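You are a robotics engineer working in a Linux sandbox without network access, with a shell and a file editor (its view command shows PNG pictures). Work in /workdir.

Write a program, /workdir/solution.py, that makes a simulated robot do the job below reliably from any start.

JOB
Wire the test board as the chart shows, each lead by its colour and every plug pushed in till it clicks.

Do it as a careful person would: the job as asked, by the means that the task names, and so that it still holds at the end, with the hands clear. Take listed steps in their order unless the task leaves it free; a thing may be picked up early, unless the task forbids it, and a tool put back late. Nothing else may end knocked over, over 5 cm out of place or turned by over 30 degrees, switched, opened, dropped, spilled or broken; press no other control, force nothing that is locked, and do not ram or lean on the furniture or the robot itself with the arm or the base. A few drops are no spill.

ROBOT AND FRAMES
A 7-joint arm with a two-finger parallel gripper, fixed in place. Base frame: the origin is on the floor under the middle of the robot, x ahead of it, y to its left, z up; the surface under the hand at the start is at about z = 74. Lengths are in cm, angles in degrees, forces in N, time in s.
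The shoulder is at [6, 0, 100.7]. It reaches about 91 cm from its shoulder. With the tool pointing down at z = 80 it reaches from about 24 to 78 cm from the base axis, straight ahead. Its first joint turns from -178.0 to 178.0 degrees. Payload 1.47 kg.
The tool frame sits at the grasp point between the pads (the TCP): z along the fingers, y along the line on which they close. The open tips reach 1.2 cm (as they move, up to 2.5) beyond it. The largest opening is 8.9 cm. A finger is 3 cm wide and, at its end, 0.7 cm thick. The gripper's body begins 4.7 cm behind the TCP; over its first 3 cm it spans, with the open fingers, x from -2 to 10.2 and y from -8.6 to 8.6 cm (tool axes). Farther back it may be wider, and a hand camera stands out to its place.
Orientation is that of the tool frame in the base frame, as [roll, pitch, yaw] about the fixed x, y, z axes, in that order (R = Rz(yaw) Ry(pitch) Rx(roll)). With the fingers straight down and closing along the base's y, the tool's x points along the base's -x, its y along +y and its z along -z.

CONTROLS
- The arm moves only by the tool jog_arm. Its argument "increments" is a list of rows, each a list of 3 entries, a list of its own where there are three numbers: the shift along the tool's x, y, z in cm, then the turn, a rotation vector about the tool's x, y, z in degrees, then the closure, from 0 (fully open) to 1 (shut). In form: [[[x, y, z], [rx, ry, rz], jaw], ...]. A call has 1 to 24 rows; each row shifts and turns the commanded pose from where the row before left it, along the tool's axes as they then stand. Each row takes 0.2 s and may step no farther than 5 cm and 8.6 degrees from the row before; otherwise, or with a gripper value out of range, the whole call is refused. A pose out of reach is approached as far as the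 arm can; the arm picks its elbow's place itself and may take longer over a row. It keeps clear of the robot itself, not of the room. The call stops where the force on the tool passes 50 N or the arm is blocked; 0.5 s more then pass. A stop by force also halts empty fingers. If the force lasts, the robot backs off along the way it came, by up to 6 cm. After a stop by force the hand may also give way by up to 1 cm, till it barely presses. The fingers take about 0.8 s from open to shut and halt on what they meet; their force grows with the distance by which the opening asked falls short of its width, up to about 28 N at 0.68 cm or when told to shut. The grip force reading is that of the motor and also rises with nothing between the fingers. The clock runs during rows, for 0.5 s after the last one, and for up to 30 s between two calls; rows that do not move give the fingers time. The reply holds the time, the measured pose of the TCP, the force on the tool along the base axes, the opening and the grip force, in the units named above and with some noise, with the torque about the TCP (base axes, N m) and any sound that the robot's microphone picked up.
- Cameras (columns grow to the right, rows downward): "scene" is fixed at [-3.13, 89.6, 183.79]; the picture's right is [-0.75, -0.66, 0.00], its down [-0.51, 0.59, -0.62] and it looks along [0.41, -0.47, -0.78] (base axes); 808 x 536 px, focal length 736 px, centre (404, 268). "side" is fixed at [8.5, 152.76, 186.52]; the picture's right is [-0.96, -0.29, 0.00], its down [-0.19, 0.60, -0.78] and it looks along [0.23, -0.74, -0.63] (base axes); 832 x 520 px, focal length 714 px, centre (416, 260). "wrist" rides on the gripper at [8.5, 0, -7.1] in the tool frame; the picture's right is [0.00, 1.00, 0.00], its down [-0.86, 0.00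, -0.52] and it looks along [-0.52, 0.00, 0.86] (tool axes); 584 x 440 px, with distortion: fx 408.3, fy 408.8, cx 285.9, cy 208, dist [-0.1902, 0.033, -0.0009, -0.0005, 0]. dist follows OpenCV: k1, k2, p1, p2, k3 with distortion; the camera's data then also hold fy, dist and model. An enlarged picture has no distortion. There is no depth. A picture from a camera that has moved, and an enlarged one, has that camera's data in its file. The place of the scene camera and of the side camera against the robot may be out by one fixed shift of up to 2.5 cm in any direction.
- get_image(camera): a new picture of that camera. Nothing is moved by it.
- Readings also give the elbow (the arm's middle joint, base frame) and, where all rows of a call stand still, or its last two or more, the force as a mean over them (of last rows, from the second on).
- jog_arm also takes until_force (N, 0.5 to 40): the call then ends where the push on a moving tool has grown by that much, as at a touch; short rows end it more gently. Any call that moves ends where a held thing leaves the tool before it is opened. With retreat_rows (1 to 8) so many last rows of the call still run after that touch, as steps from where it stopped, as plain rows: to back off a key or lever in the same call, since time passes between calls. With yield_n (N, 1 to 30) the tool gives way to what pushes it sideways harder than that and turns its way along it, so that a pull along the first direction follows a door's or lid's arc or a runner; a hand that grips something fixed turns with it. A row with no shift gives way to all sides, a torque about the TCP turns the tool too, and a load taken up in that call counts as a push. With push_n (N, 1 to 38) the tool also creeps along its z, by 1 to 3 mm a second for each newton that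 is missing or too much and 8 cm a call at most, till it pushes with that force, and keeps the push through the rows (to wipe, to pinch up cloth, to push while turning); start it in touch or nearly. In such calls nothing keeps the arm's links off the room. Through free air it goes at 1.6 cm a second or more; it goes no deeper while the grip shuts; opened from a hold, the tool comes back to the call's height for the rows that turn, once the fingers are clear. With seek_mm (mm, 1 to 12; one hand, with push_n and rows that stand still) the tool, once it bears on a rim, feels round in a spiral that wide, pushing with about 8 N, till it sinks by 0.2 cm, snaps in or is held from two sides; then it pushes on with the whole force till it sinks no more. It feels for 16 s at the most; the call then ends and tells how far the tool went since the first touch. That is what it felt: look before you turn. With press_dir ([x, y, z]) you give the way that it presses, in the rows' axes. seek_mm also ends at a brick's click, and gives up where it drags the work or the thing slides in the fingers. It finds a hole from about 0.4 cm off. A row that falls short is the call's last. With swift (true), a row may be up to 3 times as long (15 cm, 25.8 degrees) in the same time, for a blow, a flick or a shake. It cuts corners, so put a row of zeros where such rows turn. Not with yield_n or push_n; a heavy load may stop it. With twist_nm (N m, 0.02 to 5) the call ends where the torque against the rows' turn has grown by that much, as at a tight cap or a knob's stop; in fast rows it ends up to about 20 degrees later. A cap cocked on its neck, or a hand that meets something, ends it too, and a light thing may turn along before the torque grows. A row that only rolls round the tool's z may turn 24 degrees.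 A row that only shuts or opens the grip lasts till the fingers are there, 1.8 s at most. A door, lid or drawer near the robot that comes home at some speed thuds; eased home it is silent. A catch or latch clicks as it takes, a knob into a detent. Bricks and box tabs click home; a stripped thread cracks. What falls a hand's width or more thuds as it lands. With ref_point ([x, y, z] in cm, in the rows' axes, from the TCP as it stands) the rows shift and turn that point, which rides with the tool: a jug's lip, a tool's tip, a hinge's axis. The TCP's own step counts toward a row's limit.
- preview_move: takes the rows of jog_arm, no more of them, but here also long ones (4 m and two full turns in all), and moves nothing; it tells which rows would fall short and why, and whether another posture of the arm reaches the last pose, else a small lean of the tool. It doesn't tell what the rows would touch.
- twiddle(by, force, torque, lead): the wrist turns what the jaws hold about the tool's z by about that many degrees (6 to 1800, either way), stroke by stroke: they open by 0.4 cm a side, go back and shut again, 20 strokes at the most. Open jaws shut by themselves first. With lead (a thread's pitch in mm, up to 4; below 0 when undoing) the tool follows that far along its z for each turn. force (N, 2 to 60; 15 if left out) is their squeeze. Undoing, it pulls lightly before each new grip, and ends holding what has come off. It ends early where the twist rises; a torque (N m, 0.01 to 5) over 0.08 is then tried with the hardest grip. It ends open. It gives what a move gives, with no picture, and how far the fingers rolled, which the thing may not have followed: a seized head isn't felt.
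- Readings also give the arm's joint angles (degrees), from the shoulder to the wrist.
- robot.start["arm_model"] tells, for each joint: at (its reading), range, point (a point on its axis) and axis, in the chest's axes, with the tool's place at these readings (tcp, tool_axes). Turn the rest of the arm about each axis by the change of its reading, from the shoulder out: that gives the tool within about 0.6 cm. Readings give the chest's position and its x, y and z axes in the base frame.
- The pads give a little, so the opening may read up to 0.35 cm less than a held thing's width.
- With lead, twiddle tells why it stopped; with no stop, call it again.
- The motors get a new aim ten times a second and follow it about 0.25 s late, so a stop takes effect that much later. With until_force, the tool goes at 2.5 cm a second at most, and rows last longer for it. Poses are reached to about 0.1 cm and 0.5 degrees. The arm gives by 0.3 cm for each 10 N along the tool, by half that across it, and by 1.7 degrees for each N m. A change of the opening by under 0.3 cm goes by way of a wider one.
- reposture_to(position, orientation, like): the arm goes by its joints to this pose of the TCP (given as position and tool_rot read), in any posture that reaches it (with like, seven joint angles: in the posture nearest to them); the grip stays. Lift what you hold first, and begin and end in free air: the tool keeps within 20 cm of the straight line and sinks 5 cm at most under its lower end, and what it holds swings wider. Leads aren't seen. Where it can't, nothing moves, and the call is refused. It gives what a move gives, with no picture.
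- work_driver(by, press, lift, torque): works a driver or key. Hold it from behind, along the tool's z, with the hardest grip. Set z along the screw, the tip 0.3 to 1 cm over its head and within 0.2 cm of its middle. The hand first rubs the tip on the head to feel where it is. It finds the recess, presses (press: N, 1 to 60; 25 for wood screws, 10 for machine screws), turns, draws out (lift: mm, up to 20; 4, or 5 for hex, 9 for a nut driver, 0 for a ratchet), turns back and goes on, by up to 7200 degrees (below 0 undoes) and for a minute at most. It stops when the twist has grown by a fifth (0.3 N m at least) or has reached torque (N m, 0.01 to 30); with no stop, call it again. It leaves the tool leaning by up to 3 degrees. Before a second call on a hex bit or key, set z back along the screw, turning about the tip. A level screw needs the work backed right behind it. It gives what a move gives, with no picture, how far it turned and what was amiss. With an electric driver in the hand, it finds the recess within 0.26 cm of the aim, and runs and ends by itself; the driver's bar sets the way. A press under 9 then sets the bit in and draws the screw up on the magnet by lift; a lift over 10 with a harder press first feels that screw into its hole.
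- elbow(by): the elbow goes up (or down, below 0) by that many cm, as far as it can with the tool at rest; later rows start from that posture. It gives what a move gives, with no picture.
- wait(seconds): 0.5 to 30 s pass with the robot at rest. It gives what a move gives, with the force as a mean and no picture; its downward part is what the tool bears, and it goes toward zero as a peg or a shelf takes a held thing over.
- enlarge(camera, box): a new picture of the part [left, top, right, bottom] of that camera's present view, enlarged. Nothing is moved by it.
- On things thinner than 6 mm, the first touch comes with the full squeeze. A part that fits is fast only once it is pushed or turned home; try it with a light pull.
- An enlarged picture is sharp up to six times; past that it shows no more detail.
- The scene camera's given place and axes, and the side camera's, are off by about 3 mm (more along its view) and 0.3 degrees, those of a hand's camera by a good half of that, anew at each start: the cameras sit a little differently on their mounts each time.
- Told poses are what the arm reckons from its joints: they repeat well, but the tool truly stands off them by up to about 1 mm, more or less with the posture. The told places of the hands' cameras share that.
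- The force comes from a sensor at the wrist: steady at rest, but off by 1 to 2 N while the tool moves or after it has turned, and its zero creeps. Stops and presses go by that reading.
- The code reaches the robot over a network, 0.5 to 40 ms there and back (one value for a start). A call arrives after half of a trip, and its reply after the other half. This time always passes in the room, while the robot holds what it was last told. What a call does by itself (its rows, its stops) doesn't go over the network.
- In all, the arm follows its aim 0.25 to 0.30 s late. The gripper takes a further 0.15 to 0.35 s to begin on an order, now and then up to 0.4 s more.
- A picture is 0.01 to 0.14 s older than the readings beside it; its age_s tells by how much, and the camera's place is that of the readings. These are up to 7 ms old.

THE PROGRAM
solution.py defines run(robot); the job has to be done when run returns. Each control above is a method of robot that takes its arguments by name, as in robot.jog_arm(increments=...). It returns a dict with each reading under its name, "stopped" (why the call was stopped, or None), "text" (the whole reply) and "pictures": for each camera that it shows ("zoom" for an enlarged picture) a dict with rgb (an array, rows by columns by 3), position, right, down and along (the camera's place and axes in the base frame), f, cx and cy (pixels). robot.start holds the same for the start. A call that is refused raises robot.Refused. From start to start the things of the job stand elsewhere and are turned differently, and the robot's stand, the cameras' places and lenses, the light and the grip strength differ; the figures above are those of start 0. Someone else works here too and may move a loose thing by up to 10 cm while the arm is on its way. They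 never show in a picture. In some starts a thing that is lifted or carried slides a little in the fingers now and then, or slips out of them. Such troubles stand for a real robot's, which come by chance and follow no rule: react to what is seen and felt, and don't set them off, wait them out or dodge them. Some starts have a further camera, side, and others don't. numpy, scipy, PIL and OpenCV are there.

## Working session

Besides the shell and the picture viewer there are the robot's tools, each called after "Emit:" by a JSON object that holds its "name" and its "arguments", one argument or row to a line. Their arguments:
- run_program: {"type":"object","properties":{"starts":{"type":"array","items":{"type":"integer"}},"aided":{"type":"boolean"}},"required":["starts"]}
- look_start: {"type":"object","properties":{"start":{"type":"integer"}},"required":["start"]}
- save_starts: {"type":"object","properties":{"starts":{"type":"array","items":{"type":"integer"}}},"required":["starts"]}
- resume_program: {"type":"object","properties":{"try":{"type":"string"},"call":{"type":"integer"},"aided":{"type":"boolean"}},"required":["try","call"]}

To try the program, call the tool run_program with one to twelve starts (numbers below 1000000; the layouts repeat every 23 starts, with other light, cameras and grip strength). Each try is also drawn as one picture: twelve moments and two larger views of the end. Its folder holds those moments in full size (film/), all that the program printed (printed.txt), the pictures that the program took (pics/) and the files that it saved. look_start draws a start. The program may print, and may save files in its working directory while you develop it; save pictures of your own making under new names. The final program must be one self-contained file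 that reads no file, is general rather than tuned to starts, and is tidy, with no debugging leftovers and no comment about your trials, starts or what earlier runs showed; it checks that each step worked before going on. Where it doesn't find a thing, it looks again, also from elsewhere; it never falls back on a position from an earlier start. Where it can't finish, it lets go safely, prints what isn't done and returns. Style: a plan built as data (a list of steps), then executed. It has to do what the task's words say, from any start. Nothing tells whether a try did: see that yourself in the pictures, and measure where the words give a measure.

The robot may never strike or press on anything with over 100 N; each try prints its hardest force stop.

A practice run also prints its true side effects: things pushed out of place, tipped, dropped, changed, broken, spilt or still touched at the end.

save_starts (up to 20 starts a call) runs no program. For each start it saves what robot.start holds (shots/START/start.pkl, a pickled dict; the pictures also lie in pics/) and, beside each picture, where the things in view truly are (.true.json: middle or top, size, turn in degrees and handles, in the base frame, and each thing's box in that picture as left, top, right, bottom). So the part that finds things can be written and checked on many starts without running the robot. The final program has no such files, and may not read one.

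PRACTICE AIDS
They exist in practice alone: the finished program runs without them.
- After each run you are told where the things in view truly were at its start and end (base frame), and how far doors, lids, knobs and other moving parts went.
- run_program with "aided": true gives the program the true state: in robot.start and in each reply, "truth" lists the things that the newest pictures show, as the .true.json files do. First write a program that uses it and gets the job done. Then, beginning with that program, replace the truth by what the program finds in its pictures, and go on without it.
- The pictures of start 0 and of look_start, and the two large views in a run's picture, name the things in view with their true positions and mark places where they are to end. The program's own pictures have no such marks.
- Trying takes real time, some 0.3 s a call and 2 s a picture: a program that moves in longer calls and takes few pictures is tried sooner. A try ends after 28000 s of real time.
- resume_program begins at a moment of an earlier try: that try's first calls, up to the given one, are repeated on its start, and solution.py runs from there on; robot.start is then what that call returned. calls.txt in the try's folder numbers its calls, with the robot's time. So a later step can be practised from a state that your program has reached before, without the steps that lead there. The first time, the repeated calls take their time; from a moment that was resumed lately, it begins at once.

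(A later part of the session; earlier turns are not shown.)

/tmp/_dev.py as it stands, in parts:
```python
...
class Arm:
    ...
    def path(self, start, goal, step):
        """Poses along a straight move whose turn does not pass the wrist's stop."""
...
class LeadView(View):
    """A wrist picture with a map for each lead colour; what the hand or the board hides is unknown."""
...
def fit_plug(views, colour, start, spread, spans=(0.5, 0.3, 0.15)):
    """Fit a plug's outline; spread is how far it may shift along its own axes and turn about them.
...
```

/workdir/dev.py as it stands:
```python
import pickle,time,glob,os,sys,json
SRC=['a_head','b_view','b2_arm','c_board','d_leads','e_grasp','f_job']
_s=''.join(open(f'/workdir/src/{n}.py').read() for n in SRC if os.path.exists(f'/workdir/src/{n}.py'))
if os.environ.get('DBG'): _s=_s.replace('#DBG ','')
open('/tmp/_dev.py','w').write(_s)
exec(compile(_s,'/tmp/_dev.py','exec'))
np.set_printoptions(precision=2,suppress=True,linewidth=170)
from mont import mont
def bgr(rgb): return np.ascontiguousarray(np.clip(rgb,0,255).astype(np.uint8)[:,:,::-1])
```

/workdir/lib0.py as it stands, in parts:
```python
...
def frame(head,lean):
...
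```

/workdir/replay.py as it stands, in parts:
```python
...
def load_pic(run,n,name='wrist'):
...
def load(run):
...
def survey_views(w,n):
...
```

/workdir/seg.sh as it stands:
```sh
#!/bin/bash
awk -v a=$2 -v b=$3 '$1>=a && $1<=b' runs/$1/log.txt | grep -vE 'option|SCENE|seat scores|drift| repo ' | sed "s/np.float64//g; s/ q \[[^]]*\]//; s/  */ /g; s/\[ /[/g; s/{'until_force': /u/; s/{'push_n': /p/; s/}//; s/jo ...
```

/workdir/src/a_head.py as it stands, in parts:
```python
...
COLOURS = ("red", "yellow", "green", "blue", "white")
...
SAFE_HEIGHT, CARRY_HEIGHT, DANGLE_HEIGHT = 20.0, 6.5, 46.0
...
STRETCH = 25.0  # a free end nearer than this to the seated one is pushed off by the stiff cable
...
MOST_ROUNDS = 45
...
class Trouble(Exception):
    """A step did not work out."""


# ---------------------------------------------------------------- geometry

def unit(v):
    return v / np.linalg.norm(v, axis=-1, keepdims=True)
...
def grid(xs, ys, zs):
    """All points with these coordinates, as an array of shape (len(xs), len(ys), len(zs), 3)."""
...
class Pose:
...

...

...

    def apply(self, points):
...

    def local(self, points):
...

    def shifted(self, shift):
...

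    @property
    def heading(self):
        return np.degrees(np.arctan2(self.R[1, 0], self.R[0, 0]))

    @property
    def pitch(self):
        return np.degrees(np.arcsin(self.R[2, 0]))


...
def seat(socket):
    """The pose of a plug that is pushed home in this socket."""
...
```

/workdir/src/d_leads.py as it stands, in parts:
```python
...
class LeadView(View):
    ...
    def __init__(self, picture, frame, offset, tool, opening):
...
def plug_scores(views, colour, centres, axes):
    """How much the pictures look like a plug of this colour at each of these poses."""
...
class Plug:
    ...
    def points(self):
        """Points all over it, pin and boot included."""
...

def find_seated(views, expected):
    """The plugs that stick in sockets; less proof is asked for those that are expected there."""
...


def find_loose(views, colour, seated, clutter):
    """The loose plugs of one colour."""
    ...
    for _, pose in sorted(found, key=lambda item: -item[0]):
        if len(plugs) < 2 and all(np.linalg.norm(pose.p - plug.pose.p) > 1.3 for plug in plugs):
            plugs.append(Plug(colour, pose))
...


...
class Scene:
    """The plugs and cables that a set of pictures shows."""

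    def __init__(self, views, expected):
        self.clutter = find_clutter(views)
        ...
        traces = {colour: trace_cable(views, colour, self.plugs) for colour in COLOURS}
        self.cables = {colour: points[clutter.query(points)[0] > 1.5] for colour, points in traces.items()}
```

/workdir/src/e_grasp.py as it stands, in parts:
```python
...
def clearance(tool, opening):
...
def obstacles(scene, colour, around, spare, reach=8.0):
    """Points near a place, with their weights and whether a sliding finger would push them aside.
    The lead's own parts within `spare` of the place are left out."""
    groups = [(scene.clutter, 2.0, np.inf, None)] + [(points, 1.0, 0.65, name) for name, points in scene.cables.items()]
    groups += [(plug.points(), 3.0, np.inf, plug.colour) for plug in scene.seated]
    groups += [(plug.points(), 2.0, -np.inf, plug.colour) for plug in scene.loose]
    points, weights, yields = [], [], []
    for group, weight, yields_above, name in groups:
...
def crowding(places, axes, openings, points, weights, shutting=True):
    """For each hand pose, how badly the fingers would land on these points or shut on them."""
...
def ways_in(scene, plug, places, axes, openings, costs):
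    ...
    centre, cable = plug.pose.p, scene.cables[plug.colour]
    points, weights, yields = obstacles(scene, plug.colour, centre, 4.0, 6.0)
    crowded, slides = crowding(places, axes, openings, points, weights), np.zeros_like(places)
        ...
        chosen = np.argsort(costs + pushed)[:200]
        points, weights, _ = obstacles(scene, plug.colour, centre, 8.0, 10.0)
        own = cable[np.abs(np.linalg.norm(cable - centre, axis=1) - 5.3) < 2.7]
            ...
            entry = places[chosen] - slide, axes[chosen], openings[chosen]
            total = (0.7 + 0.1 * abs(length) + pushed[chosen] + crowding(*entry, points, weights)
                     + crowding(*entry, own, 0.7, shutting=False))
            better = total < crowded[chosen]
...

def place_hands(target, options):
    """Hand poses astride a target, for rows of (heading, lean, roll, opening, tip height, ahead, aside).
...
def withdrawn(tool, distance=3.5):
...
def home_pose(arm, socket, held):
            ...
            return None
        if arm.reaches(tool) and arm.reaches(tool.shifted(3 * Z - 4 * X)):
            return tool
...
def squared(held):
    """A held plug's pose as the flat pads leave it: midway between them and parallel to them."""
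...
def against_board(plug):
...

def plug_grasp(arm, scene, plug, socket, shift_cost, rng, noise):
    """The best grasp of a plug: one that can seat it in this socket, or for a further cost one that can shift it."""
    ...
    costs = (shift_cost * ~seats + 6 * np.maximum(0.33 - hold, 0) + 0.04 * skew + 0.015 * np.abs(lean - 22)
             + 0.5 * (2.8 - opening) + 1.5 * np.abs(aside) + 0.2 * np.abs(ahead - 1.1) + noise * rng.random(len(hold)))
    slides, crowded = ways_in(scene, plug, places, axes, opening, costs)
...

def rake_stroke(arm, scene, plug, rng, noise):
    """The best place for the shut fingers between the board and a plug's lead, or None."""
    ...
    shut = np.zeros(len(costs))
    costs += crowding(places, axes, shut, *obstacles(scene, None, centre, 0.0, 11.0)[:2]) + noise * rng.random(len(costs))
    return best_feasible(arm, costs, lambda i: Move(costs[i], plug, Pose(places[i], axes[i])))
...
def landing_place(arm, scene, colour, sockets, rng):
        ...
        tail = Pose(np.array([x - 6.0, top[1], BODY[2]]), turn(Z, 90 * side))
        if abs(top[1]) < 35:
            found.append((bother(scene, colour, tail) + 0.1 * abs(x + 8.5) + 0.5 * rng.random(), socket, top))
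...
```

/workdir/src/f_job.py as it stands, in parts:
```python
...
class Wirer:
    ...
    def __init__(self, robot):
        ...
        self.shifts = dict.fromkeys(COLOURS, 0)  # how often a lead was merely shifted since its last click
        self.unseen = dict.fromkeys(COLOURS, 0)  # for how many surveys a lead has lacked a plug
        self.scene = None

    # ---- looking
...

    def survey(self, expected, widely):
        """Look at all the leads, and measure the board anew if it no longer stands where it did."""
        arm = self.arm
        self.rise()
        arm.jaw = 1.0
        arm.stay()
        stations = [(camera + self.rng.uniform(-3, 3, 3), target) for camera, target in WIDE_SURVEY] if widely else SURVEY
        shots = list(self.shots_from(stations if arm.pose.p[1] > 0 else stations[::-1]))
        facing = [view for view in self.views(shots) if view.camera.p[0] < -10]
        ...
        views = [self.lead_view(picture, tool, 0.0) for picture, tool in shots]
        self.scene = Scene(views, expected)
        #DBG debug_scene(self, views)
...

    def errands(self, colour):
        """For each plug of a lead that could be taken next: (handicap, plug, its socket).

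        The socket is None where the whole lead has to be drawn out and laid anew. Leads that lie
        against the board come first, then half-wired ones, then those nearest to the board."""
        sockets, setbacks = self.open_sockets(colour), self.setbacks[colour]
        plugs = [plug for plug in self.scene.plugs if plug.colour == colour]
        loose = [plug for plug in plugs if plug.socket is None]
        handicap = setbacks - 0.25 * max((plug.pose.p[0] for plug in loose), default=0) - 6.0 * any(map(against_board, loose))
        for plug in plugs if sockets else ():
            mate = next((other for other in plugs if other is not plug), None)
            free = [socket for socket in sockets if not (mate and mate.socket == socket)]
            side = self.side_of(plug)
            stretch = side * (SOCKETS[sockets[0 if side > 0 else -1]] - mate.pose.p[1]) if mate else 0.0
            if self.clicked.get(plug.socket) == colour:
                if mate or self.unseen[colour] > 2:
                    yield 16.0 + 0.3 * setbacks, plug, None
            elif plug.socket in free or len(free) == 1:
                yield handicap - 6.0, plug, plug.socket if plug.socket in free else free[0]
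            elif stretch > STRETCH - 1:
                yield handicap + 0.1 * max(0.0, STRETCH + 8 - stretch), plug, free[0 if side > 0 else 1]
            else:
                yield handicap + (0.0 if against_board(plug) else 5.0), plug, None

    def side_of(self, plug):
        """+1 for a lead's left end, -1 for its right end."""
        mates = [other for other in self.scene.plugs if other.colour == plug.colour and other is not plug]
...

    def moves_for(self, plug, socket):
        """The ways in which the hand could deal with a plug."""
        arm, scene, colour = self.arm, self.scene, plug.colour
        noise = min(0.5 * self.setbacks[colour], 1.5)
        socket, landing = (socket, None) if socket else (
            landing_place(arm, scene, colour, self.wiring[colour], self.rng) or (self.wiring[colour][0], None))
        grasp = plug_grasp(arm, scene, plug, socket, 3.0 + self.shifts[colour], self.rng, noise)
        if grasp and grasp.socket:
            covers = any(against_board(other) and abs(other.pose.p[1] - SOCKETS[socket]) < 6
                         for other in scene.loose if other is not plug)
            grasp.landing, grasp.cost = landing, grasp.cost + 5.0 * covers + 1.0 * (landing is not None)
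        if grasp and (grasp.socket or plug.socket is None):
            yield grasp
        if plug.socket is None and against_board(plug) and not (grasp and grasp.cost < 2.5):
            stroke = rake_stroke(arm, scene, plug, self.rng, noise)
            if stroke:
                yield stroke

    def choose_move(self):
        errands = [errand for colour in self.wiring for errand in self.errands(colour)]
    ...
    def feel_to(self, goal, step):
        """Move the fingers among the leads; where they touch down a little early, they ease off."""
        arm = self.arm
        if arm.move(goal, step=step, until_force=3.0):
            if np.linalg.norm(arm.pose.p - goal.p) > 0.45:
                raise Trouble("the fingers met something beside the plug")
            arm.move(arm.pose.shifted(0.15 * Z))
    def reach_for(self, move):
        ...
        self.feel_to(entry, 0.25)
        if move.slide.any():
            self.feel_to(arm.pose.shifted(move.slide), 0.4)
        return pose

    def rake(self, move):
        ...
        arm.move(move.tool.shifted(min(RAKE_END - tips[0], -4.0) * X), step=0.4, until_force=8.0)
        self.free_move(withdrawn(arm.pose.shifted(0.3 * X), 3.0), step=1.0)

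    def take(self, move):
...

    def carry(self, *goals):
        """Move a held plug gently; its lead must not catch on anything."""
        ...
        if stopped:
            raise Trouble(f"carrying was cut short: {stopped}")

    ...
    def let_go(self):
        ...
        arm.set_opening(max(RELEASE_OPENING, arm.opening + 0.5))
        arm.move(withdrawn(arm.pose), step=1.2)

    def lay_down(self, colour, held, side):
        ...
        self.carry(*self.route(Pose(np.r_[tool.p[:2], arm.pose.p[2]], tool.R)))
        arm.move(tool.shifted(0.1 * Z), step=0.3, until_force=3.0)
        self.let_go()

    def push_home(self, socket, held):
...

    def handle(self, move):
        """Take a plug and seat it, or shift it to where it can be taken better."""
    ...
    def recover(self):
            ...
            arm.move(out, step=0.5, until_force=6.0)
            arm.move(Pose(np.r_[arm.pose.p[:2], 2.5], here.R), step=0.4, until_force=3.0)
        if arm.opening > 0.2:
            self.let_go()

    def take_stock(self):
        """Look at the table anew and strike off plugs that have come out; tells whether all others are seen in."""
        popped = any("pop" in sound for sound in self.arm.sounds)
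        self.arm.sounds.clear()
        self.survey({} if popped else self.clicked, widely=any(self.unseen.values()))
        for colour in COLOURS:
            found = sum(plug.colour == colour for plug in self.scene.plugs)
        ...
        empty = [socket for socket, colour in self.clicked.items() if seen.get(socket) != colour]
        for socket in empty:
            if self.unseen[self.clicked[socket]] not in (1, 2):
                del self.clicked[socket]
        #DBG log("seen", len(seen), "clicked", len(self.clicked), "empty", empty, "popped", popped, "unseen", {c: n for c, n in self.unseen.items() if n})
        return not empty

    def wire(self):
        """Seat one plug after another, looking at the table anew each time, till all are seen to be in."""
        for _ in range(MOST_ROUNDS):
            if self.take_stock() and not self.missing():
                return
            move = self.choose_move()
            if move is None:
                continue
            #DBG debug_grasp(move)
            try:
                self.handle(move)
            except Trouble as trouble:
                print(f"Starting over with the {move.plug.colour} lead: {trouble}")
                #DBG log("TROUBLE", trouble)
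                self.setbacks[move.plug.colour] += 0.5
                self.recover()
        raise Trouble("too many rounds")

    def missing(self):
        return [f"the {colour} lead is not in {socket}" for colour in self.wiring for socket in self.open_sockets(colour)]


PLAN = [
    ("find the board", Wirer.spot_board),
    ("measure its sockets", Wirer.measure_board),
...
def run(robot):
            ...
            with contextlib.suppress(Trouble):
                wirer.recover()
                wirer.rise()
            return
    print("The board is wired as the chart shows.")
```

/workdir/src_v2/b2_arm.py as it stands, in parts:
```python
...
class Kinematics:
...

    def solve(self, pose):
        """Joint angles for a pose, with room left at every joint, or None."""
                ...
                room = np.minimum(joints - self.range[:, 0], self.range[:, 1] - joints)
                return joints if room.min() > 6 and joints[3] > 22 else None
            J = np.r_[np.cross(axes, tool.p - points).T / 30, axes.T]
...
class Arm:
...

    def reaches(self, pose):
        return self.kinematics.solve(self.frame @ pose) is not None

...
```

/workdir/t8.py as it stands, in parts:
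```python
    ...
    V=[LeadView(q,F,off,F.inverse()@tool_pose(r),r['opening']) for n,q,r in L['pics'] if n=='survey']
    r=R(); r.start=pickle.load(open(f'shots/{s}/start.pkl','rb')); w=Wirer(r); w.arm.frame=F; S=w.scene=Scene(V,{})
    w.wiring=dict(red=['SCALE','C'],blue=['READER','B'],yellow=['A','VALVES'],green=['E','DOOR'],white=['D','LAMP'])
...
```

View /workdir/v/b.png

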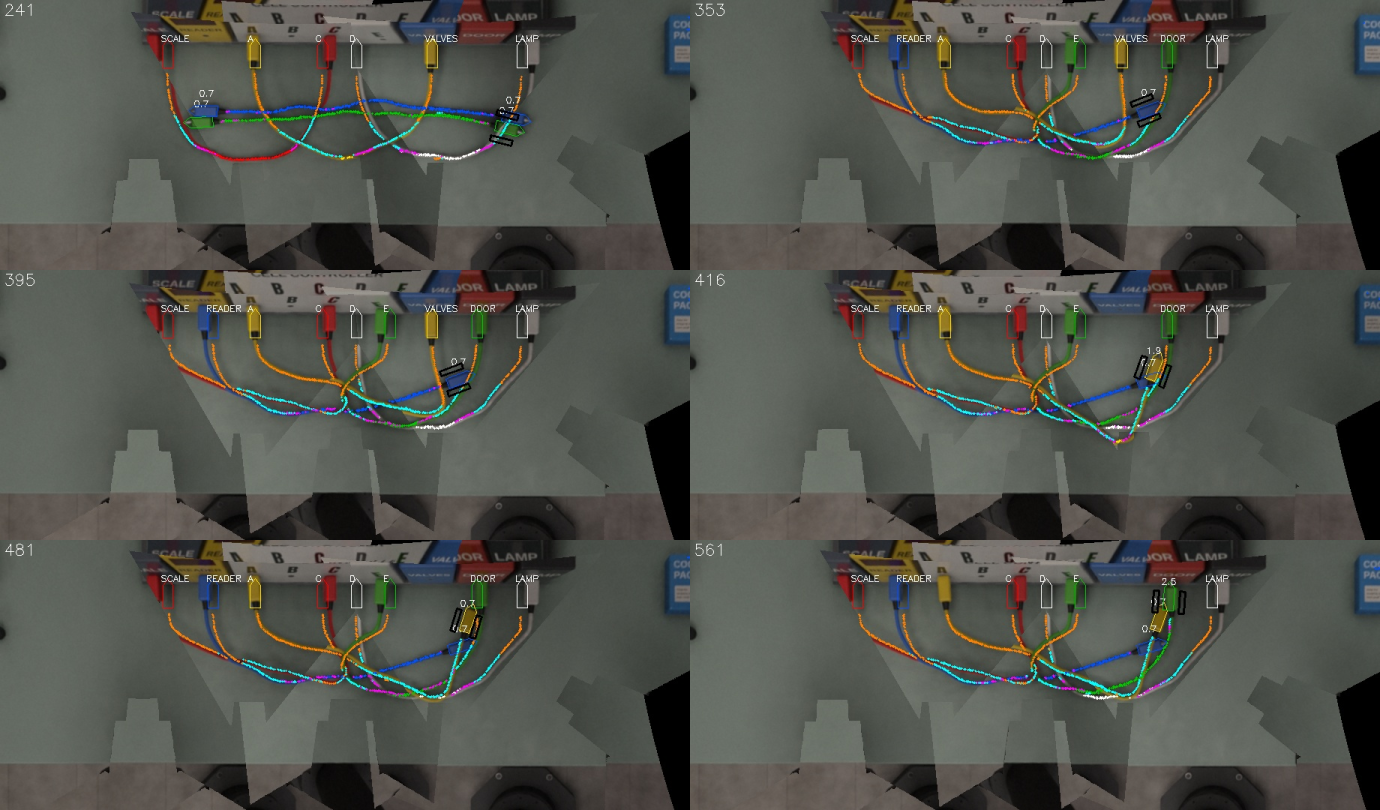

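View /workdir/v/a.png

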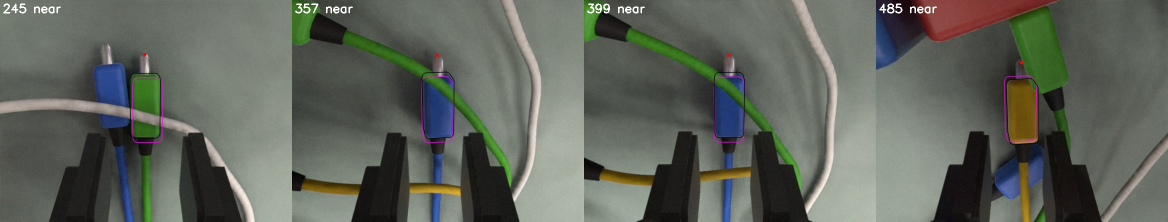

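```bash
cd /workdir && grep -E 'pop' runs/016_start5/log.txt | grep -v 'popped False' | cut -c1-150 | head -5; cat > t15.py <<'E'
from replay import *
def hand_cases(run):
    zs=sorted(int(os.path.basename(f).split('_')[0]) for f in glob.glob(run+'/pics/*_zoom.png'))
    cs=[int(l.split()[0]) for l in open(run+'/calls.txt') if 'enlarge' in l]
    ns=sorted(int(f.split('_')[-2]) for f in glob.glob(run+'/fit_*.jpg'))
    m=dict(zip(ns,zs))
    for f in sorted(glob.glob(run+'/hand_*.pkl')):
        n=int(f[-7:-4]); d=pickle.load(open(f,'rb'))
        if d['true'] and n in m:
            F=Pose(*d['frame']); T=Pose(*d['tool']); H=Pose(*d['held'])
            if T.p[0]>-7 and T.p[2]>4.5: yield n,load_pic(run,m[n],'zoom'),F,T,H,d
if __name__=='__main__':
  rng=np.random.default_rng(0); ims=[]
  for run in sys.argv[1:]:
    rows=[]
    for n,pic,F,T,H,d in hand_cases(run):
        c,p,t=d['true'][0]; v=LeadView(pic,F,d['off'],T,d['o']); v.hidden[:]=0; E=T@H
        P,s=fit_plug([v],c,E,(0.4,0.05,0.4,1,10,1),(0.7,0.4,0.15))
        print(run[-7:],n,c[:3],'prior',E.local(p),'fit',P.local(p),'pitch prior %.0f fit %.0f true %s'%(E.pitch,P.pitch,t.get('tilt')),s,'pin',E.local(P.apply([2.4,0,0]))-[2.4,0,0])
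E
python3 t15.py runs/016_start{15,5,4} | sed 's/  */ /g; s/\[ /[/g'
```

```text
405 t758   . jog_ 4  [ -9.83 -11.71  20.06] F [0.0, -0.1, 0.2] o 2.55 q [ 11  -4   0 127 -14  56  89] pop 
437 t810 seen 7 clicked 8 empty ['A'] popped True unseen {'yellow': 1} cpu 124.0
548 t989   . jog_ 1  [ -6.03 -15.95   3.93] F [0.2, 0.1, -0.2] o 2.58 q [  4  16  -4 136 -10  17  27] pop 
561 t1005 seen 6 clicked 7 empty ['A', 'DOOR'] popped True unseen {'yellow': 1} cpu 163.6
678 t1262   . jog_ 4  [ -8.04 -12.47  20.04] F [-0.1, 0.0, -0.3] o 2.55 q [ 12   4  -1 117 -15  65  86] pop 
start15 72 blu prior [-0.16 -0.02 -0.07] fit [-0.01 -0. 0.03] pitch prior -0 fit 3 true 90 38 pin [-0.15 -0.02 0.03]
start15 78 blu prior [-0.13 -0.04 -0.01] fit [-0.02 -0.03 0.13] pitch prior -0 fit 3 true 90 38 pin [-0.11 -0.01 -0.01]
start15 110 blu prior [-0.09 0.01 -0.07] fit [0.02 0.02 0.07] pitch prior -0 fit 3 true 90 43 pin [-0.11 -0. -0.01]
start15 160 red prior [-0.02 -0.01 -0.02] fit [0.11 -0. 0.26] pitch prior -0 fit 0 true 90 37 pin [-0.12 -0.01 -0.27]
start15 190 blu prior [0.1 0.03 0.11] fit [0.08 0.05 0.16] pitch prior 0 fit 0 true 87 39 pin [0.02 -0.02 -0.04]
start15 219 red prior [-0.03 0.03 0.02] fit [-0.04 0.02 0.11] pitch prior 0 fit 3 true 90 36 pin [0. 0.01 0.05]
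start15 249 gre prior [0.07 0. -0.09] fit [0.07 0.01 0.2 ] pitch prior 0 fit 1 true 90 31 pin [0. -0.02 -0.27]
start15 334 gre prior [-0.48 0.04 -0.09] fit [0.09 0.02 0.2 ] pitch prior -0 fit 1 true 74 34 pin [-0.56 0.01 -0.23]
start15 340 gre prior [-0.48 -0.03 -0.13] fit [0.09 -0.05 0.17] pitch prior -0 fit 1 true 74 35 pin [-0.57 0.01 -0.25]
start15 374 gre prior [-0.07 -0.01 0.04] fit [0.05 0. 0.27] pitch prior 0 fit -1 true 84 44 pin [-0.13 -0.02 -0.26]
start15 380 gre prior [-0.15 0.01 0.06] fit [-0.02 0.02 0.28] pitch prior -0 fit -1 true 84 43 pin [-0.14 -0.01 -0.27]
start15 457 yel prior [-0.15 -0.03 0.32] fit [-0.03 -0.03 0.19] pitch prior 0 fit -1 true 89 42 pin [-0.12 -0. 0.09]
start15 510 yel prior [-0.09 -0.02 -0.03] fit [-0.08 -0.01 0.15] pitch prior -0 fit -4 true 90 40 pin [-0.03 -0.03 -0.32]
start15 540 whi prior [0.03 0.02 -0.02] fit [-0.01 0.03 0.12] pitch prior -0 fit -0 true 90 12 pin [0.05 -0.02 -0.15]
start15 570 whi prior [-0.16 -0.02 -0.09] fit [-0.12 -0.01 -0.06] pitch prior 0 fit 1 true 90 8 pin [-0.03 -0.01 -0.01]
start15 712 gre prior [0.05 -0.03 0.07] fit [0.06 -0.01 0.26] pitch prior 0 fit 2 true 84 50 pin [-0. -0.03 -0.1 ]
_start5 72 red prior [0.05 0.02 -0.02] fit [0. 0.02 0.15] pitch prior -0 fit -1 true 90 37 pin [0.04 0. -0.22]
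_start5 102 red prior [-0.13 0.01 -0.02] fit [-0. 0.01 0.1 ] pitch prior -0 fit 2 true 90 40 pin [-0.12 -0.01 -0.02]
_start5 133 whi prior [-0.12 -0.04 0.02] fit [-0.12 -0.03 0.06] pitch prior -0 fit -1 true 90 2 pin [-0. -0.01 -0.06]
_start5 164 whi prior [0.01 -0. -0.08] fit [0. -0.02 0.13] pitch prior 0 fit 1 true 90 20 pin [0.01 0.03 -0.17]
_start5 194 yel prior [-0.03 -0.04 -0.01] fit [-0.05 -0.04 0.15] pitch prior 0 fit -3 true 90 39 pin [0.01 0.01 -0.28]
_start5 224 yel prior [-0.17 -0.02 -0.04] fit [-0.06 -0.01 0.11] pitch prior -0 fit -5 true 91 39 pin [-0.13 -0.02 -0.33]
_start5 276 gre prior [-0.11 -0.03 0.01] fit [0.11 -0.03 0.25] pitch prior 0 fit 1 true 90 41 pin [-0.21 -0.02 -0.2 ]
_start5 306 gre prior [0.02 0.01 -0.04] fit [0.09 0. 0.27] pitch prior -0 fit -0 true 90 39 pin [-0.07 0.01 -0.31]
_start5 336 blu prior [0.05 -0.02 0.01] fit [0.04 -0.04 0.17] pitch prior 0 fit -2 true 90 38 pin [0.01 0.02 -0.23]
_start5 569 gre prior [-0.1 -0.02 0.41] fit [-0.16 -0.02 0.32] pitch prior -2 fit -3 true 117 13 pin [0.05 0. 0.04]
_start5 573 gre prior [-0.09 -0.03 0.39] fit [-0.2 -0.03 0.18] pitch prior -0 fit -0 true 118 32 pin [0.11 -0. 0.21]
_start5 579 gre prior [-0.08 -0.07 0.4 ] fit [-0.19 -0.06 0.29] pitch prior 0 fit 1 true 119 32 pin [0.1 -0.02 0.14]
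_start5 616 yel prior [-0.07 0.01 0.01] fit [0.08 -0. 0.09] pitch prior 0 fit 1 true 84 39 pin [-0.15 0.02 -0.03]
_start5 622 yel prior [-0.11 -0.04 0.02] fit [0.05 -0.04 0.08] pitch prior 0 fit 2 true 85 39 pin [-0.16 -0.01 0. ]
_start5 651 gre prior [-0.12 0.03 0.09] fit [0.06 0.01 0.28] pitch prior -0 fit -1 true 94 35 pin [-0.19 0.01 -0.22]
_start4 72 blu prior [-0.05 0.08 -0.01] fit [-0.01 0.08 0.16] pitch prior 0 fit 4 true 90 38 pin [-0.04 0.01 -0.03]
_start4 103 blu prior [-0.18 0.03 -0.03] fit [0.04 0.03 0.08] pitch prior -0 fit 4 true 91 38 pin [-0.22 0. 0.07]
_start4 133 gre prior [-0.07 0.11 -0.03] fit [0.02 0.1 0.22] pitch prior -0 fit -0 true 90 35 pin [-0.08 0. -0.26]
_start4 189 gre prior [0. 0.12 -0.1 ] fit [0.09 0.11 0.19] pitch prior 0 fit 1 true 90 39 pin [-0.09 0.01 -0.25]
_start4 219 whi prior [-0.14 0.05 -0.09] fit [-0.01 0.07 -0.02] pitch prior 0 fit -1 true 90 11 pin [-0.13 -0.02 -0.09]
_start4 249 whi prior [0.06 0.1 -0.1 ] fit [0.02 0.1 0.15] pitch prior 0 fit -0 true 90 26 pin [0.04 -0. -0.27]
_start4 279 red prior [-0.02 0.08 0.01] fit [-0.02 0.07 0.25] pitch prior -0 fit -1 true 90 40 pin [-0. 0. -0.27]
_start4 309 red prior [-0.14 0.04 0.01] fit [0.04 0.06 0.02] pitch prior -0 fit 4 true 90 35 pin [-0.18 -0.03 0.19]
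_start4 339 yel prior [-0.1 0.1 0.03] fit [0.02 0.1 0.21] pitch prior 0 fit -3 true 90 38 pin [-0.13 -0.01 -0.32]
_start4 369 yel prior [0.05 0.06 -0.01] fit [-0.06 0.07 0.18] pitch prior -0 fit -1 true 90 40 pin [0.1 -0.02 -0.25]
```

```bash
cd /workdir && python3 - <<'E'
from sub import *
sub('src/a_head.py',('''    """A step did not work out."""
''','''    """A step did not work out."""


class Snag(Trouble):
    """A carried lead caught on something."""
'''))
sub('src/b2_arm.py',("def solve(self, pose):","def solve(self, pose, least_bend=22):"),("joints[3] > 22","joints[3] > least_bend"),
 ('''    def reaches(self, pose):
        return self.kinematics.solve(self.frame @ pose) is not None''','''    @property
    def force(self):
        return np.array(self.reading["contact_force"]) @ self.frame.R

    def reaches(self, pose, least_bend=22):
        return self.kinematics.solve(self.frame @ pose, least_bend) is not None'''))
cut('src/d_leads.py',"def find_seated(","def find_loose(",'''def find_seated(views, clicked, pops):
    """The plugs that stick in sockets. Those that clicked need less proof, save as many as were heard to pop out."""
    scores = {(socket, colour): plug_scores(views, colour, seat(socket).p[None], seat(socket).R[None])[0]
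              for socket in SOCKETS for colour in COLOURS}
    for known in sorted(clicked.items(), key=scores.get)[pops:]:
        scores[known] += 0.55
    best = [max(((socket, colour) for colour in COLOURS), key=scores.get) for socket in SOCKETS]
    return [Plug(colour, seat(socket), socket) for socket, colour in best if scores[socket, colour] > 0.85]


''')
sub('src/d_leads.py',("def __init__(self, views, expected):","def __init__(self, views, clicked, pops):"),("find_seated(views, expected)","find_seated(views, clicked, pops)"),
 ("all(np.linalg.norm(pose.p - plug.pose.p) > 1.3 for plug in plugs)","all(np.linalg.norm(pose.p - plug.pose.p) > (2.5 if plug.socket else 1.3) for plug in plugs + seated)"),
 ("        self.cables = {colour: points[clutter.query(points)[0] > 1.5] for colour, points in traces.items()}\n",
  '''        self.cables = {colour: points[clutter.query(points)[0] > 1.5] for colour, points in traces.items()}

    def crossed(self, colour):
        """Whether this lead crosses one that is plugged in."""
        own = np.concatenate([self.cables[colour]] + [plug.points() for plug in self.loose if plug.colour == colour])
        others = [self.cables[other] for other in {plug.colour for plug in self.seated} - {colour}]
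        return bool(others) and np.sum(cKDTree(own[:, :2]).query(np.concatenate(others)[:, :2])[0] < 0.7) >= 3
'''))
G='src/e_grasp.py'
sub(G,('''    groups = [(scene.clutter, 2.0, np.inf, None)] + [(points, 1.0, 0.65, name) for name, points in scene.cables.items()]
    groups += [(plug.points(), 3.0, np.inf, plug.colour) for plug in scene.seated]
    groups += [(plug.points(), 2.0, -np.inf, plug.colour) for plug in scene.loose]
''','''    groups = [(scene.clutter, 2.0, np.inf, None)] + [(plug.points(), 2.0, -np.inf, plug.colour) for plug in scene.loose]
    stiff_cable = grid(np.arange(-4.8, -2.5, 0.3), [0], [0]).reshape(-1, 3)
    groups += [(np.r_[plug.points(), plug.pose.apply(stiff_cable)], 3.0, np.inf, plug.colour) for plug in scene.seated]
    for name, cable in scene.cables.items():
        leg = (cable[:, 0] > -9.0) & (cable[:, 2] > 2.2)
        groups += [(cable[leg], 2.0, np.inf, name), (cable[~leg], 1.0, 0.65, name)]
'''),
 ("            total = (0.7 + 0.1 * abs(length) + pushed[chosen] + crowding(*entry, points, weights)\n",
  "            midway = places[chosen] - slide / 2, axes[chosen], openings[chosen]\n            total = (0.7 + 0.1 * abs(length) + pushed[chosen] + crowding(*entry, points, weights)\n                     + crowding(*midway, points, weights * (weights > 1) * ~yields)\n"),
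 ("points, weights, _ = obstacles(scene, plug.colour, centre, 8.0, 10.0)","points, weights, yields = obstacles(scene, plug.colour, centre, 8.0, 10.0)"),
 ("obstacles(scene, plug.colour, centre, 4.0, 6.0)","obstacles(scene, plug.colour, centre, 4.0)"),
 ("if arm.reaches(tool) and arm.reaches(tool.shifted(3 * Z - 4 * X)):","if arm.reaches(tool, least_bend=38) and arm.reaches(tool.shifted(3 * Z - 4 * X)):"),
 ("def plug_grasp(arm, scene, plug, socket, shift_cost, rng, noise):","def plug_grasp(arm, scene, plug, socket, shift_cost, failures):"),
 ("+ 0.2 * np.abs(ahead - 1.1) + noise * rng.random(len(hold)))","+ 0.2 * np.abs(ahead - 1.1) + repeats(places, axes, failures))"),
 ("def rake_stroke(arm, scene, plug, rng, noise):","def rake_stroke(arm, scene, plug, failures):"),
 ("[:2]) + noise * rng.random(len(costs))","[:2]) + repeats(places, axes, failures)"),
 ("def place_hands(",'''def repeats(places, axes, failures):
    """For each hand pose, a cost for being much like those that have failed."""
    return sum(2.5 * (np.linalg.norm(places - pose.p, axis=1) < 0.8) * (np.sum(axes * pose.R, axis=(1, 2)) > 2.95)
               for pose in failures)


def place_hands('''),
 ("if abs(top[1]) < 35:","if abs(top[1]) < 36:"))
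P='src/f_job.py'
sub(P,("        self.unseen = dict","        self.failures = []  # the hand poses that were tried in vain since the last click\n        self.unseen = dict"),
 ("def survey(self, expected, widely):","def survey(self, pops, widely):"),("Scene(views, expected)","Scene(views, self.clicked, pops)"),
 ('''        popped = any("pop" in sound for sound in self.arm.sounds)
        self.arm.sounds.clear()
        self.survey({} if popped else self.clicked, widely=any(self.unseen.values()))
''','''        self.rise()
        self.pops += " ".join(self.arm.sounds).count("pop")
        self.arm.sounds.clear()
        self.survey(self.pops, widely=any(self.unseen.values()))
'''),
 ('''        for socket in empty:
            if self.unseen[self.clicked[socket]] not in (1, 2):
                del self.clicked[socket]
''','''        gone = [socket for socket in empty if self.unseen[self.clicked[socket]] not in (1, 2)]
        self.clicked = {socket: colour for socket, colour in self.clicked.items() if socket not in gone}
        self.pops = min(self.pops, len(empty) - len(gone))
'''),
 ('"popped", popped,','"pops", self.pops,'),
 ("        self.scene = None\n","        self.pops = 0  # plugs that were heard to come out and are not yet accounted for\n        self.scene = None\n"),
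 ("        self.rise()\n        arm.jaw = 1.0\n","        arm.jaw = 1.0\n"))
cut(P,"    def errands(","    def side_of(",'''    def errands(self, colour):
        """For each plug of a lead that could be taken next: (handicap, plug, its socket).

        The socket is None where the whole lead has to be drawn out and laid anew, on top of the others.
        A half-wired lead comes first, then the one that seated plugs would shut in soonest."""
        sockets, setbacks = self.open_sockets(colour), self.setbacks[colour]
        plugs = [plug for plug in self.scene.plugs if plug.colour == colour]
        for plug in plugs if sockets else ():
            mate = next((other for other in plugs if other is not plug), None)
            free = [socket for socket in sockets if not (mate and mate.socket == socket)]
            if self.clicked.get(plug.socket) == colour:
                yield -5.0 + 0.3 * setbacks, plug, None
            elif plug.socket in free or len(free) == 1:
                yield -12.0 + setbacks, plug, plug.socket if plug.socket in free else free[0]
            else:
                depth = min(other.pose.p[0] - 5.0 * (abs(other.pose.p[1]) > 28.5) for other in plugs) + 14
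                handicap = setbacks - max(depth, 0.3 * depth)
                side = self.side_of(plug)
                socket = free[0 if side > 0 else 1]
                stretch = side * (SOCKETS[socket] - mate.pose.p[1]) if mate else 0.0
                if stretch > STRETCH - 1 and not against_board(mate) and not self.scene.crossed(colour):
                    yield handicap + 0.1 * max(0.0, STRETCH + 8 - stretch), plug, socket
                else:
                    yield handicap + 2.0, plug, None

''')
cut(P,"    def moves_for(","    def choose_move(",'''    def moves_for(self, plug, socket):
        """The ways in which the hand could deal with a plug."""
        arm, scene, colour = self.arm, self.scene, plug.colour
        socket, landing = (socket, None) if socket else (
            landing_place(arm, scene, colour, self.wiring[colour], self.rng) or (self.wiring[colour][0], None))
        grasp = plug_grasp(arm, scene, plug, socket, 3.0 + self.shifts[colour], self.failures)
        if grasp and (grasp.socket or plug.socket is None):
            grasp.landing = landing
            yield grasp
        if plug.socket is None and against_board(plug) and not (grasp and grasp.cost < 2.5):
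            stroke = rake_stroke(arm, scene, plug, self.failures)
            if stroke:
                stroke.cost += 0.5 * self.shifts[colour]
                yield stroke

''')
sub(P,('''        if move.slide.any():
            self.feel_to(arm.pose.shifted(move.slide), 0.4)
''','''        if move.slide.any():
            self.feel_to(arm.pose.shifted(move.slide), 0.4)
'''),
 ('''        """Move the fingers among the leads; where they touch down a little early, they ease off."""
        arm = self.arm
        if arm.move(goal, step=step, until_force=3.0):
            if np.linalg.norm(arm.pose.p - goal.p) > 0.45:
''','''        """Move the fingers among the leads. Where they touch a little early they ease off, else they go back."""
        arm, start = self.arm, self.arm.pose
        if arm.move(goal, step=step, until_force=3.0):
            if np.linalg.norm(arm.pose.p - goal.p) > 0.45:
                arm.move(start, step=step, until_force=4.0)
'''),
 ("        self.free_move(withdrawn(arm.pose.shifted(0.3 * X), 3.0), step=1.0)\n","        arm.move(withdrawn(arm.pose.shifted(0.3 * X), 3.0), step=0.5, until_force=4.0)\n        self.back_out()\n"),
 ('''            raise Trouble(f"carrying was cut short: {stopped}")''','''            self.ease_off(2.5)
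            raise Snag("the lead caught on something")'''),
 ("    def carry(",'''    def ease_off(self, distance):
        """Give way to a cable that tugs at the hand, as far as the board allows."""
        arm = self.arm
        goal = arm.pose.shifted(distance * unit(arm.force + 1e-6))
        goal.p[2] = max(goal.p[2], min(arm.pose.p[2], 4.0))
        if clearance(goal, arm.opening) > 0.3:
            arm.move(goal, step=0.5, until_force=6.0)

    def back_out(self):
        """Raise the empty hand from among the leads, slipping free of any that hooks on it."""
        arm = self.arm
        for _ in range(5):
            here = arm.pose
            if here.p[2] > SAFE_HEIGHT - 2 or not arm.move(
                    Pose(np.r_[here.p[:2], SAFE_HEIGHT - 1] - X * np.clip(here.p[0] + 7, 0, 5), here.R), step=0.5, until_force=4.0):
                return
            self.ease_off(2.0)

    def carry('''),
 ("        arm.move(withdrawn(arm.pose), step=1.2)\n","        arm.move(withdrawn(arm.pose), step=0.5, until_force=4.0)\n"),
 ("step=0.3, until_force=3.0)\n        self.let_go()\n","step=0.4, until_force=3.0)\n        self.let_go()\n        self.back_out()\n"))
cut(P,"    def handle(","    def take_stock(",'''    def seat_plug(self, move, held):
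        """Take the held plug to its socket, laying its lead out first if need be; tells whether it clicked."""
        try:
            self.lift(move.plug, CARRY_HEIGHT)
            if move.landing is not None:
                self.lay_out(move.socket, held, move.landing)
            return self.push_home(move.socket, held)
        except Snag:
            #DBG log("SNAG")
            self.setbacks[move.plug.colour] += 0.0 if self.anchor(move.plug.colour) is None else 4.0
            return False

    def handle(self, move):
        """Take a plug and seat it, or shift it to where it can be taken better; tells whether it clicked."""
        colour, side = move.plug.colour, self.side_of(move.plug)
        self.shifts[colour] += move.socket is None
        if not move.opening:
            self.rake(move)
            return False
        held = self.take(move)
        #DBG debug_hand(self, held)
        if move.socket is None or self.arm.opening > 1.5:
            self.lift(move.plug, 3.0)
        elif self.seat_plug(move, squared(held)):
            self.clicked[move.socket] = colour
            self.let_go()
            return True
        elif move.landing is not None:
            side = np.sign(SOCKETS[move.socket] - move.landing[1])
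        self.lay_down(colour, held, side)
        return False

    def recover(self):
        """Set down whatever the fingers hold, let go and take the hand up."""
        arm = self.arm
        here = arm.pose
        if arm.jaw == 1.0 and arm.opening > 0.2 and here.p[2] > 3.5:
            arm.move(Pose(np.array([min(here.p[0], -7.0), here.p[1], here.p[2]]), here.R), step=0.5, until_force=4.0)
            arm.move(Pose(np.r_[arm.pose.p[:2], 2.5], here.R), step=0.4, until_force=3.0)
        if arm.opening > 0.2:
            self.let_go()
        self.back_out()

''')
cut(P,"    def wire(","    def missing(",'''    def wire(self):
        """Seat one plug after another, looking at the table anew each time, till all are seen to be in."""
        for _ in range(MOST_ROUNDS):
            if self.take_stock() and not self.missing():
                return
            move = None if 1 in self.unseen.values() else self.choose_move()
            if move is None:
                continue
            #DBG debug_grasp(move)
            colour = move.plug.colour
            try:
                if self.handle(move):
                    self.setbacks[colour], self.shifts[colour], self.failures = 0.0, 0, []
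                    continue
            except Trouble as trouble:
                print(f"Starting over with the {colour} lead: {trouble}")
                #DBG log("TROUBLE", trouble)
                self.setbacks[colour] += 1.0
                self.recover()
            self.setbacks[colour] += 0.5 * bool(move.socket)
            self.failures.append(move.tool)
        raise Trouble("too many rounds")

''')
sub(P,("                wirer.recover()\n                wirer.rise()\n","                wirer.recover()\n"))
sub('t8.py',("Scene(V,{})","Scene(V,{},0)"))
E
./build.sh dev; cat > t16.py <<'E'
from replay import *
run=sys.argv[1]; w=load(run)
for n in map(int,sys.argv[2:]):
    V=survey_views(w,n); S=Scene(V,{},0); w.clicked={p.socket:p.colour for p in S.seated}; w.scene=S; print(n,w.clicked)
    for c in w.wiring:
      for h,g,so in w.errands(c):
        t=time.time(); M=list(w.moves_for(g,so))
        print('  ',g.colour,g.pose.p,round(g.pose.heading),'h%.1f'%h,so,[('%.2f'%G.cost,G.socket,float(G.opening),'l%.0f r%.0f'%(np.degrees(np.arcsin(G.tool.R[2,0])),np.degrees(np.arcsin(-G.tool.R[2,1]))),(G.landing,round(G.slide@g.pose.R[:,0],1)) if G.opening else G.tool.apply([0,0,2.45])) for G in M],'%.1fs'%(time.time()-t))
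E
F="s/np.float64//g; s/  */ /g; s/\[ /[/g; s/array//g; s/[()']//g"; python3 t16.py runs/016_start5 22 60 119 241 353 481 | sed "$F" | cut -c1-150; python3 t16.py runs/016_start15 236 266 | sed "$F" | cut -c1-150
```

```text
22 {}
 red [-10.6 -8.73 0.7 ] -92 h0.5 C [0.03, C, 2.8, l20 r-0, None, 0.0] 0.1s
 red [-9.2 32.1 0.7] 89 h0.1 SCALE [0.03, SCALE, 2.8, l20 r0, None, 0.0] 0.1s
 blue [-3.39 18.74 0.7 ] 91 h-8.5 None [4.62, None, 0.0, l0 r-35, [-1.43, 10.74, 0.55]] 1.1s
 blue [-3.46 -22.2 0.69] -90 h-8.5 None [6.39, None, 2.1, l3 r-19, [-7.5, -16.4, 46. ], 0.0, 4.14, None, 0.0, l0 r-35, [-1.43, -16.6 , 0.55]] 1.1s
 yellow [-18.99 -23.19 0.69] -88 h2.5 VALVES [0.03, VALVES, 2.8, l20 r0, None, 0.0] 0.1s
 yellow [-21.12 17.61 0.7 ] 93 h2.1 A [0.03, A, 2.8, l20 r0, None, 0.0] 0.1s
 green [-6.43 18.89 0.7 ] 88 h-4.3 None [0.51, E, 2.8, l12 r-7, [-10., -34., 46.], 0.0] 0.1s
 green [-7.72 -22. 0.7 ] -92 h-6.3 DOOR [0.03, DOOR, 2.8, l20 r0, None, 0.0] 0.1s
 white [-15.19 25.68 0.7 ] 88 h3.1 None [0.03, LAMP, 2.8, l20 r0, [-7.5, 7.4, 46. ], 0.0] 0.1s
 white [-17.51 -15.17 0.7 ] -97 h1.1 LAMP [0.70, LAMP, 2.1, l20 r-0, None, 0.0] 0.1s
60 {}
 red [-10.58 -8.86 0.7 ] -93 h0.5 C [3.22, C, 2.1, l20 r7, None, 0.0] 0.2s
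 red [-9.33 31.92 0.7 ] 82 h0.2 SCALE [0.03, SCALE, 2.8, l20 r0, None, 0.0] 0.1s
 blue [-8.85 18.36 0.7 ] 87 h-4.3 READER [3.86, READER, 2.1, l20 r0, None, -5.5] 0.2s
 blue [-9.7 -22.47 0.7 ] -96 h-2.3 None [3.69, READER, 2.1, l20 r-0, [-7.5, -16.4, 46. ], -5.5] 0.3s
 yellow [-19.05 -23.29 0.7 ] -88 h2.5 VALVES [0.03, VALVES, 2.8, l20 r0, None, 0.0] 0.1s
 yellow [-21.08 17.57 0.7 ] 93 h2.1 A [0.04, A, 2.8, l20 r0, None, 0.0] 0.1s
 green [-10.35 19.05 0.7 ] 91 h-0.8 None [5.76, E, 2.8, l12 r-0, [-7.5, -34. , 46. ], -5.5] 0.2s
 green [-11.16 -21.71 0.7 ] -99 h-2.8 DOOR [3.59, DOOR, 2.1, l20 r-0, None, -5.5] 0.2s
 white [-17.7 -15.27 0.7 ] -94 h1.1 LAMP [1.11, LAMP, 2.1, l28 r0, None, 0.0] 0.1s
 white [-15.2 25.67 0.7 ] 89 h3.1 None [0.03, LAMP, 2.8, l20 r0, [-10. , 4.4, 46. ], 0.0] 0.1s
119 {SCALE: red, C: red}
 blue [-8.85 18.42 0.7 ] 88 h-2.3 None [4.66, READER, 2.8, l12 r-0, [-7.5, -10.4, 46. ], 5.5] 0.2s
 blue [-9.65 -22.43 0.69] -97 h-2.3 None [3.63, READER, 2.8, l20 r0, [-7.5, -13.4, 46. ], -4.0] 0.2s
 yellow [-21.12 17.61 0.69] 94 h2.1 A [0.04, A, 2.8, l20 r-0, None, 0.0] 0.1s
 yellow [-19.02 -23.25 0.69] -89 h2.5 VALVES [0.03, VALVES, 2.8, l20 r0, None, 0.0] 0.1s
 green [-10.3 19.14 0.69] 92 h-1.0 None [5.72, E, 2.8, l12 r0, [-7.5, -34. , 46. ], 5.5] 0.2s
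 green [-11.03 -21.6 0.7 ] -101 h-1.0 None [4.16, E, 2.8, l28 r0, [-10., -34., 46.], -5.5] 0.2s
 white [-15.24 25.69 0.69] 88 h3.1 None [0.03, D, 2.8, l20 r-0, [-7.5, -35.5, 46. ], 0.0] 0.1s
 white [-17.58 -15.21 0.7 ] -99 h3.1 None [0.66, D, 2.8, l12 r-7, [-7.5, -32.5, 46. ], 0.0] 0.1s
241 {SCALE: red, A: yellow, C: red, D: white, VALVES: yellow, LAMP: white}
 blue [-8.82 18.48 0.7 ] 87 h-2.2 None [6.81, READER, 2.1, l20 r0, [-12.5, -10.4, 46. ], 2.5] 0.3s
 blue [-9.76 -22.45 0.69] -101 h-2.2 None [7.94, None, 2.1, l3 r0, [-12.5, -16.4, 46. ], -2.5] 0.3s
 green [-10.27 19.12 0.7 ] 92 h-0.9 None [6.55, E, 2.1, l20 r0, [-7.5, -34. , 46. ], 4.0] 0.2s
 green [-11.11 -21.58 0.69] -104 h-0.9 None [4.95, E, 2.1, l12 r0, [-10., -34., 46.], -5.5] 0.2s
353 {SCALE: red, READER: blue, A: yellow, C: red, D: white, E: green, VALVES: yellow, DOOR: green, LAMP: white}
 blue [-1.5 17.6 3.95] 0 h-5.0 None [0.15, READER, 2.8, l20 r0, [-12.5, -16.4, 46. ], 0.0] 0.3s
 blue [-8.7 -15.18 0.7 ] -70 h-12.0 B [6.51, B, 2.8, l12 r7, None, 0.0] 0.2s
481 {SCALE: red, READER: blue, C: red, D: white, E: green, DOOR: green, LAMP: white}
 blue [-1.5 17.6 3.95] 0 h-5.0 None [0.15, READER, 2.8, l20 r0, [-12.5, -16.4, 46. ], 0.0] 0.3s
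 blue [-8.25 -15.31 0.7 ] -73 h-12.0 B [3.47, B, 2.8, l12 r-0, None, 2.5] 0.2s
 yellow [-4.82 -16.38 0.71] -18 h-7.2 None [6.86, VALVES, 2.1, l12 r-7, [-7.5, 22.4, 46. ], 0.0, 5.24, None, 0.0, l0 r-35, [-1.43, -14.78, 0.55]] 0.3s
236 {SCALE: red, READER: blue, B: blue, C: red}
 yellow [-15.54 -25.92 0.7 ] -86 h2.1 VALVES [0.03, VALVES, 2.8, l20 r0, None, 0.0] 0.1s
 yellow [-18.95 14.78 0.7 ] 99 h1.5 A [2.01, A, 2.1, l12 r0, None, 0.0] 0.2s
 green [-10.99 -13.81 0.69] -108 h0.4 None [0.03, E, 2.8, l20 r0, [-10., -34., 46.], 0.0] 0.2s
 green [-12.43 26.5 0.7 ] 100 h0.4 None [0.03, E, 2.8, l20 r-0, [-10., -34., 46.], 0.0] 0.2s
 white [-16.49 -16.56 0.71] -90 h3.3 None [0.03, D, 2.8, l20 r-0, [-10. , -35.5, 46. ], 0.0] 0.2s
 white [-18.48 24.29 0.69] 95 h3.3 None [0.03, D, 2.8, l20 r-0, [-7.5, -35.5, 46. ], 0.0] 0.1s
266 {SCALE: red, READER: blue, B: blue, C: red, DOOR: green}
 yellow [-15.53 -25.91 0.7 ] -86 h2.1 VALVES [0.03, VALVES, 2.8, l20 r0, None, 0.0] 0.1s
 yellow [-18.94 14.82 0.7 ] 98 h1.5 A [2.38, A, 2.1, l20 r0, None, 0.0] 0.2s
 green [-1.5 -17.6 3.95] 0 h-5.0 None [0.15, E, 2.8, l20 r0, [-10., -34., 46.], 0.0] 0.2s
 green [-13.22 15.66 0.7 ] 80 h-12.0 E [5.58, E, 2.1, l20 r0, None, 2.5] 0.2s
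 white [-16.45 -16.53 1.11] -90 h3.3 None [0.02, D, 2.8, l21 r0, [-10. , -35.5, 46. ], 0.0] 0.2s
 white [-18.49 24.29 0.7 ] 96 h3.3 None [0.03, D, 2.8, l20 r-0, [-7.5, -35.5, 46. ], 0.0] 0.1s
```

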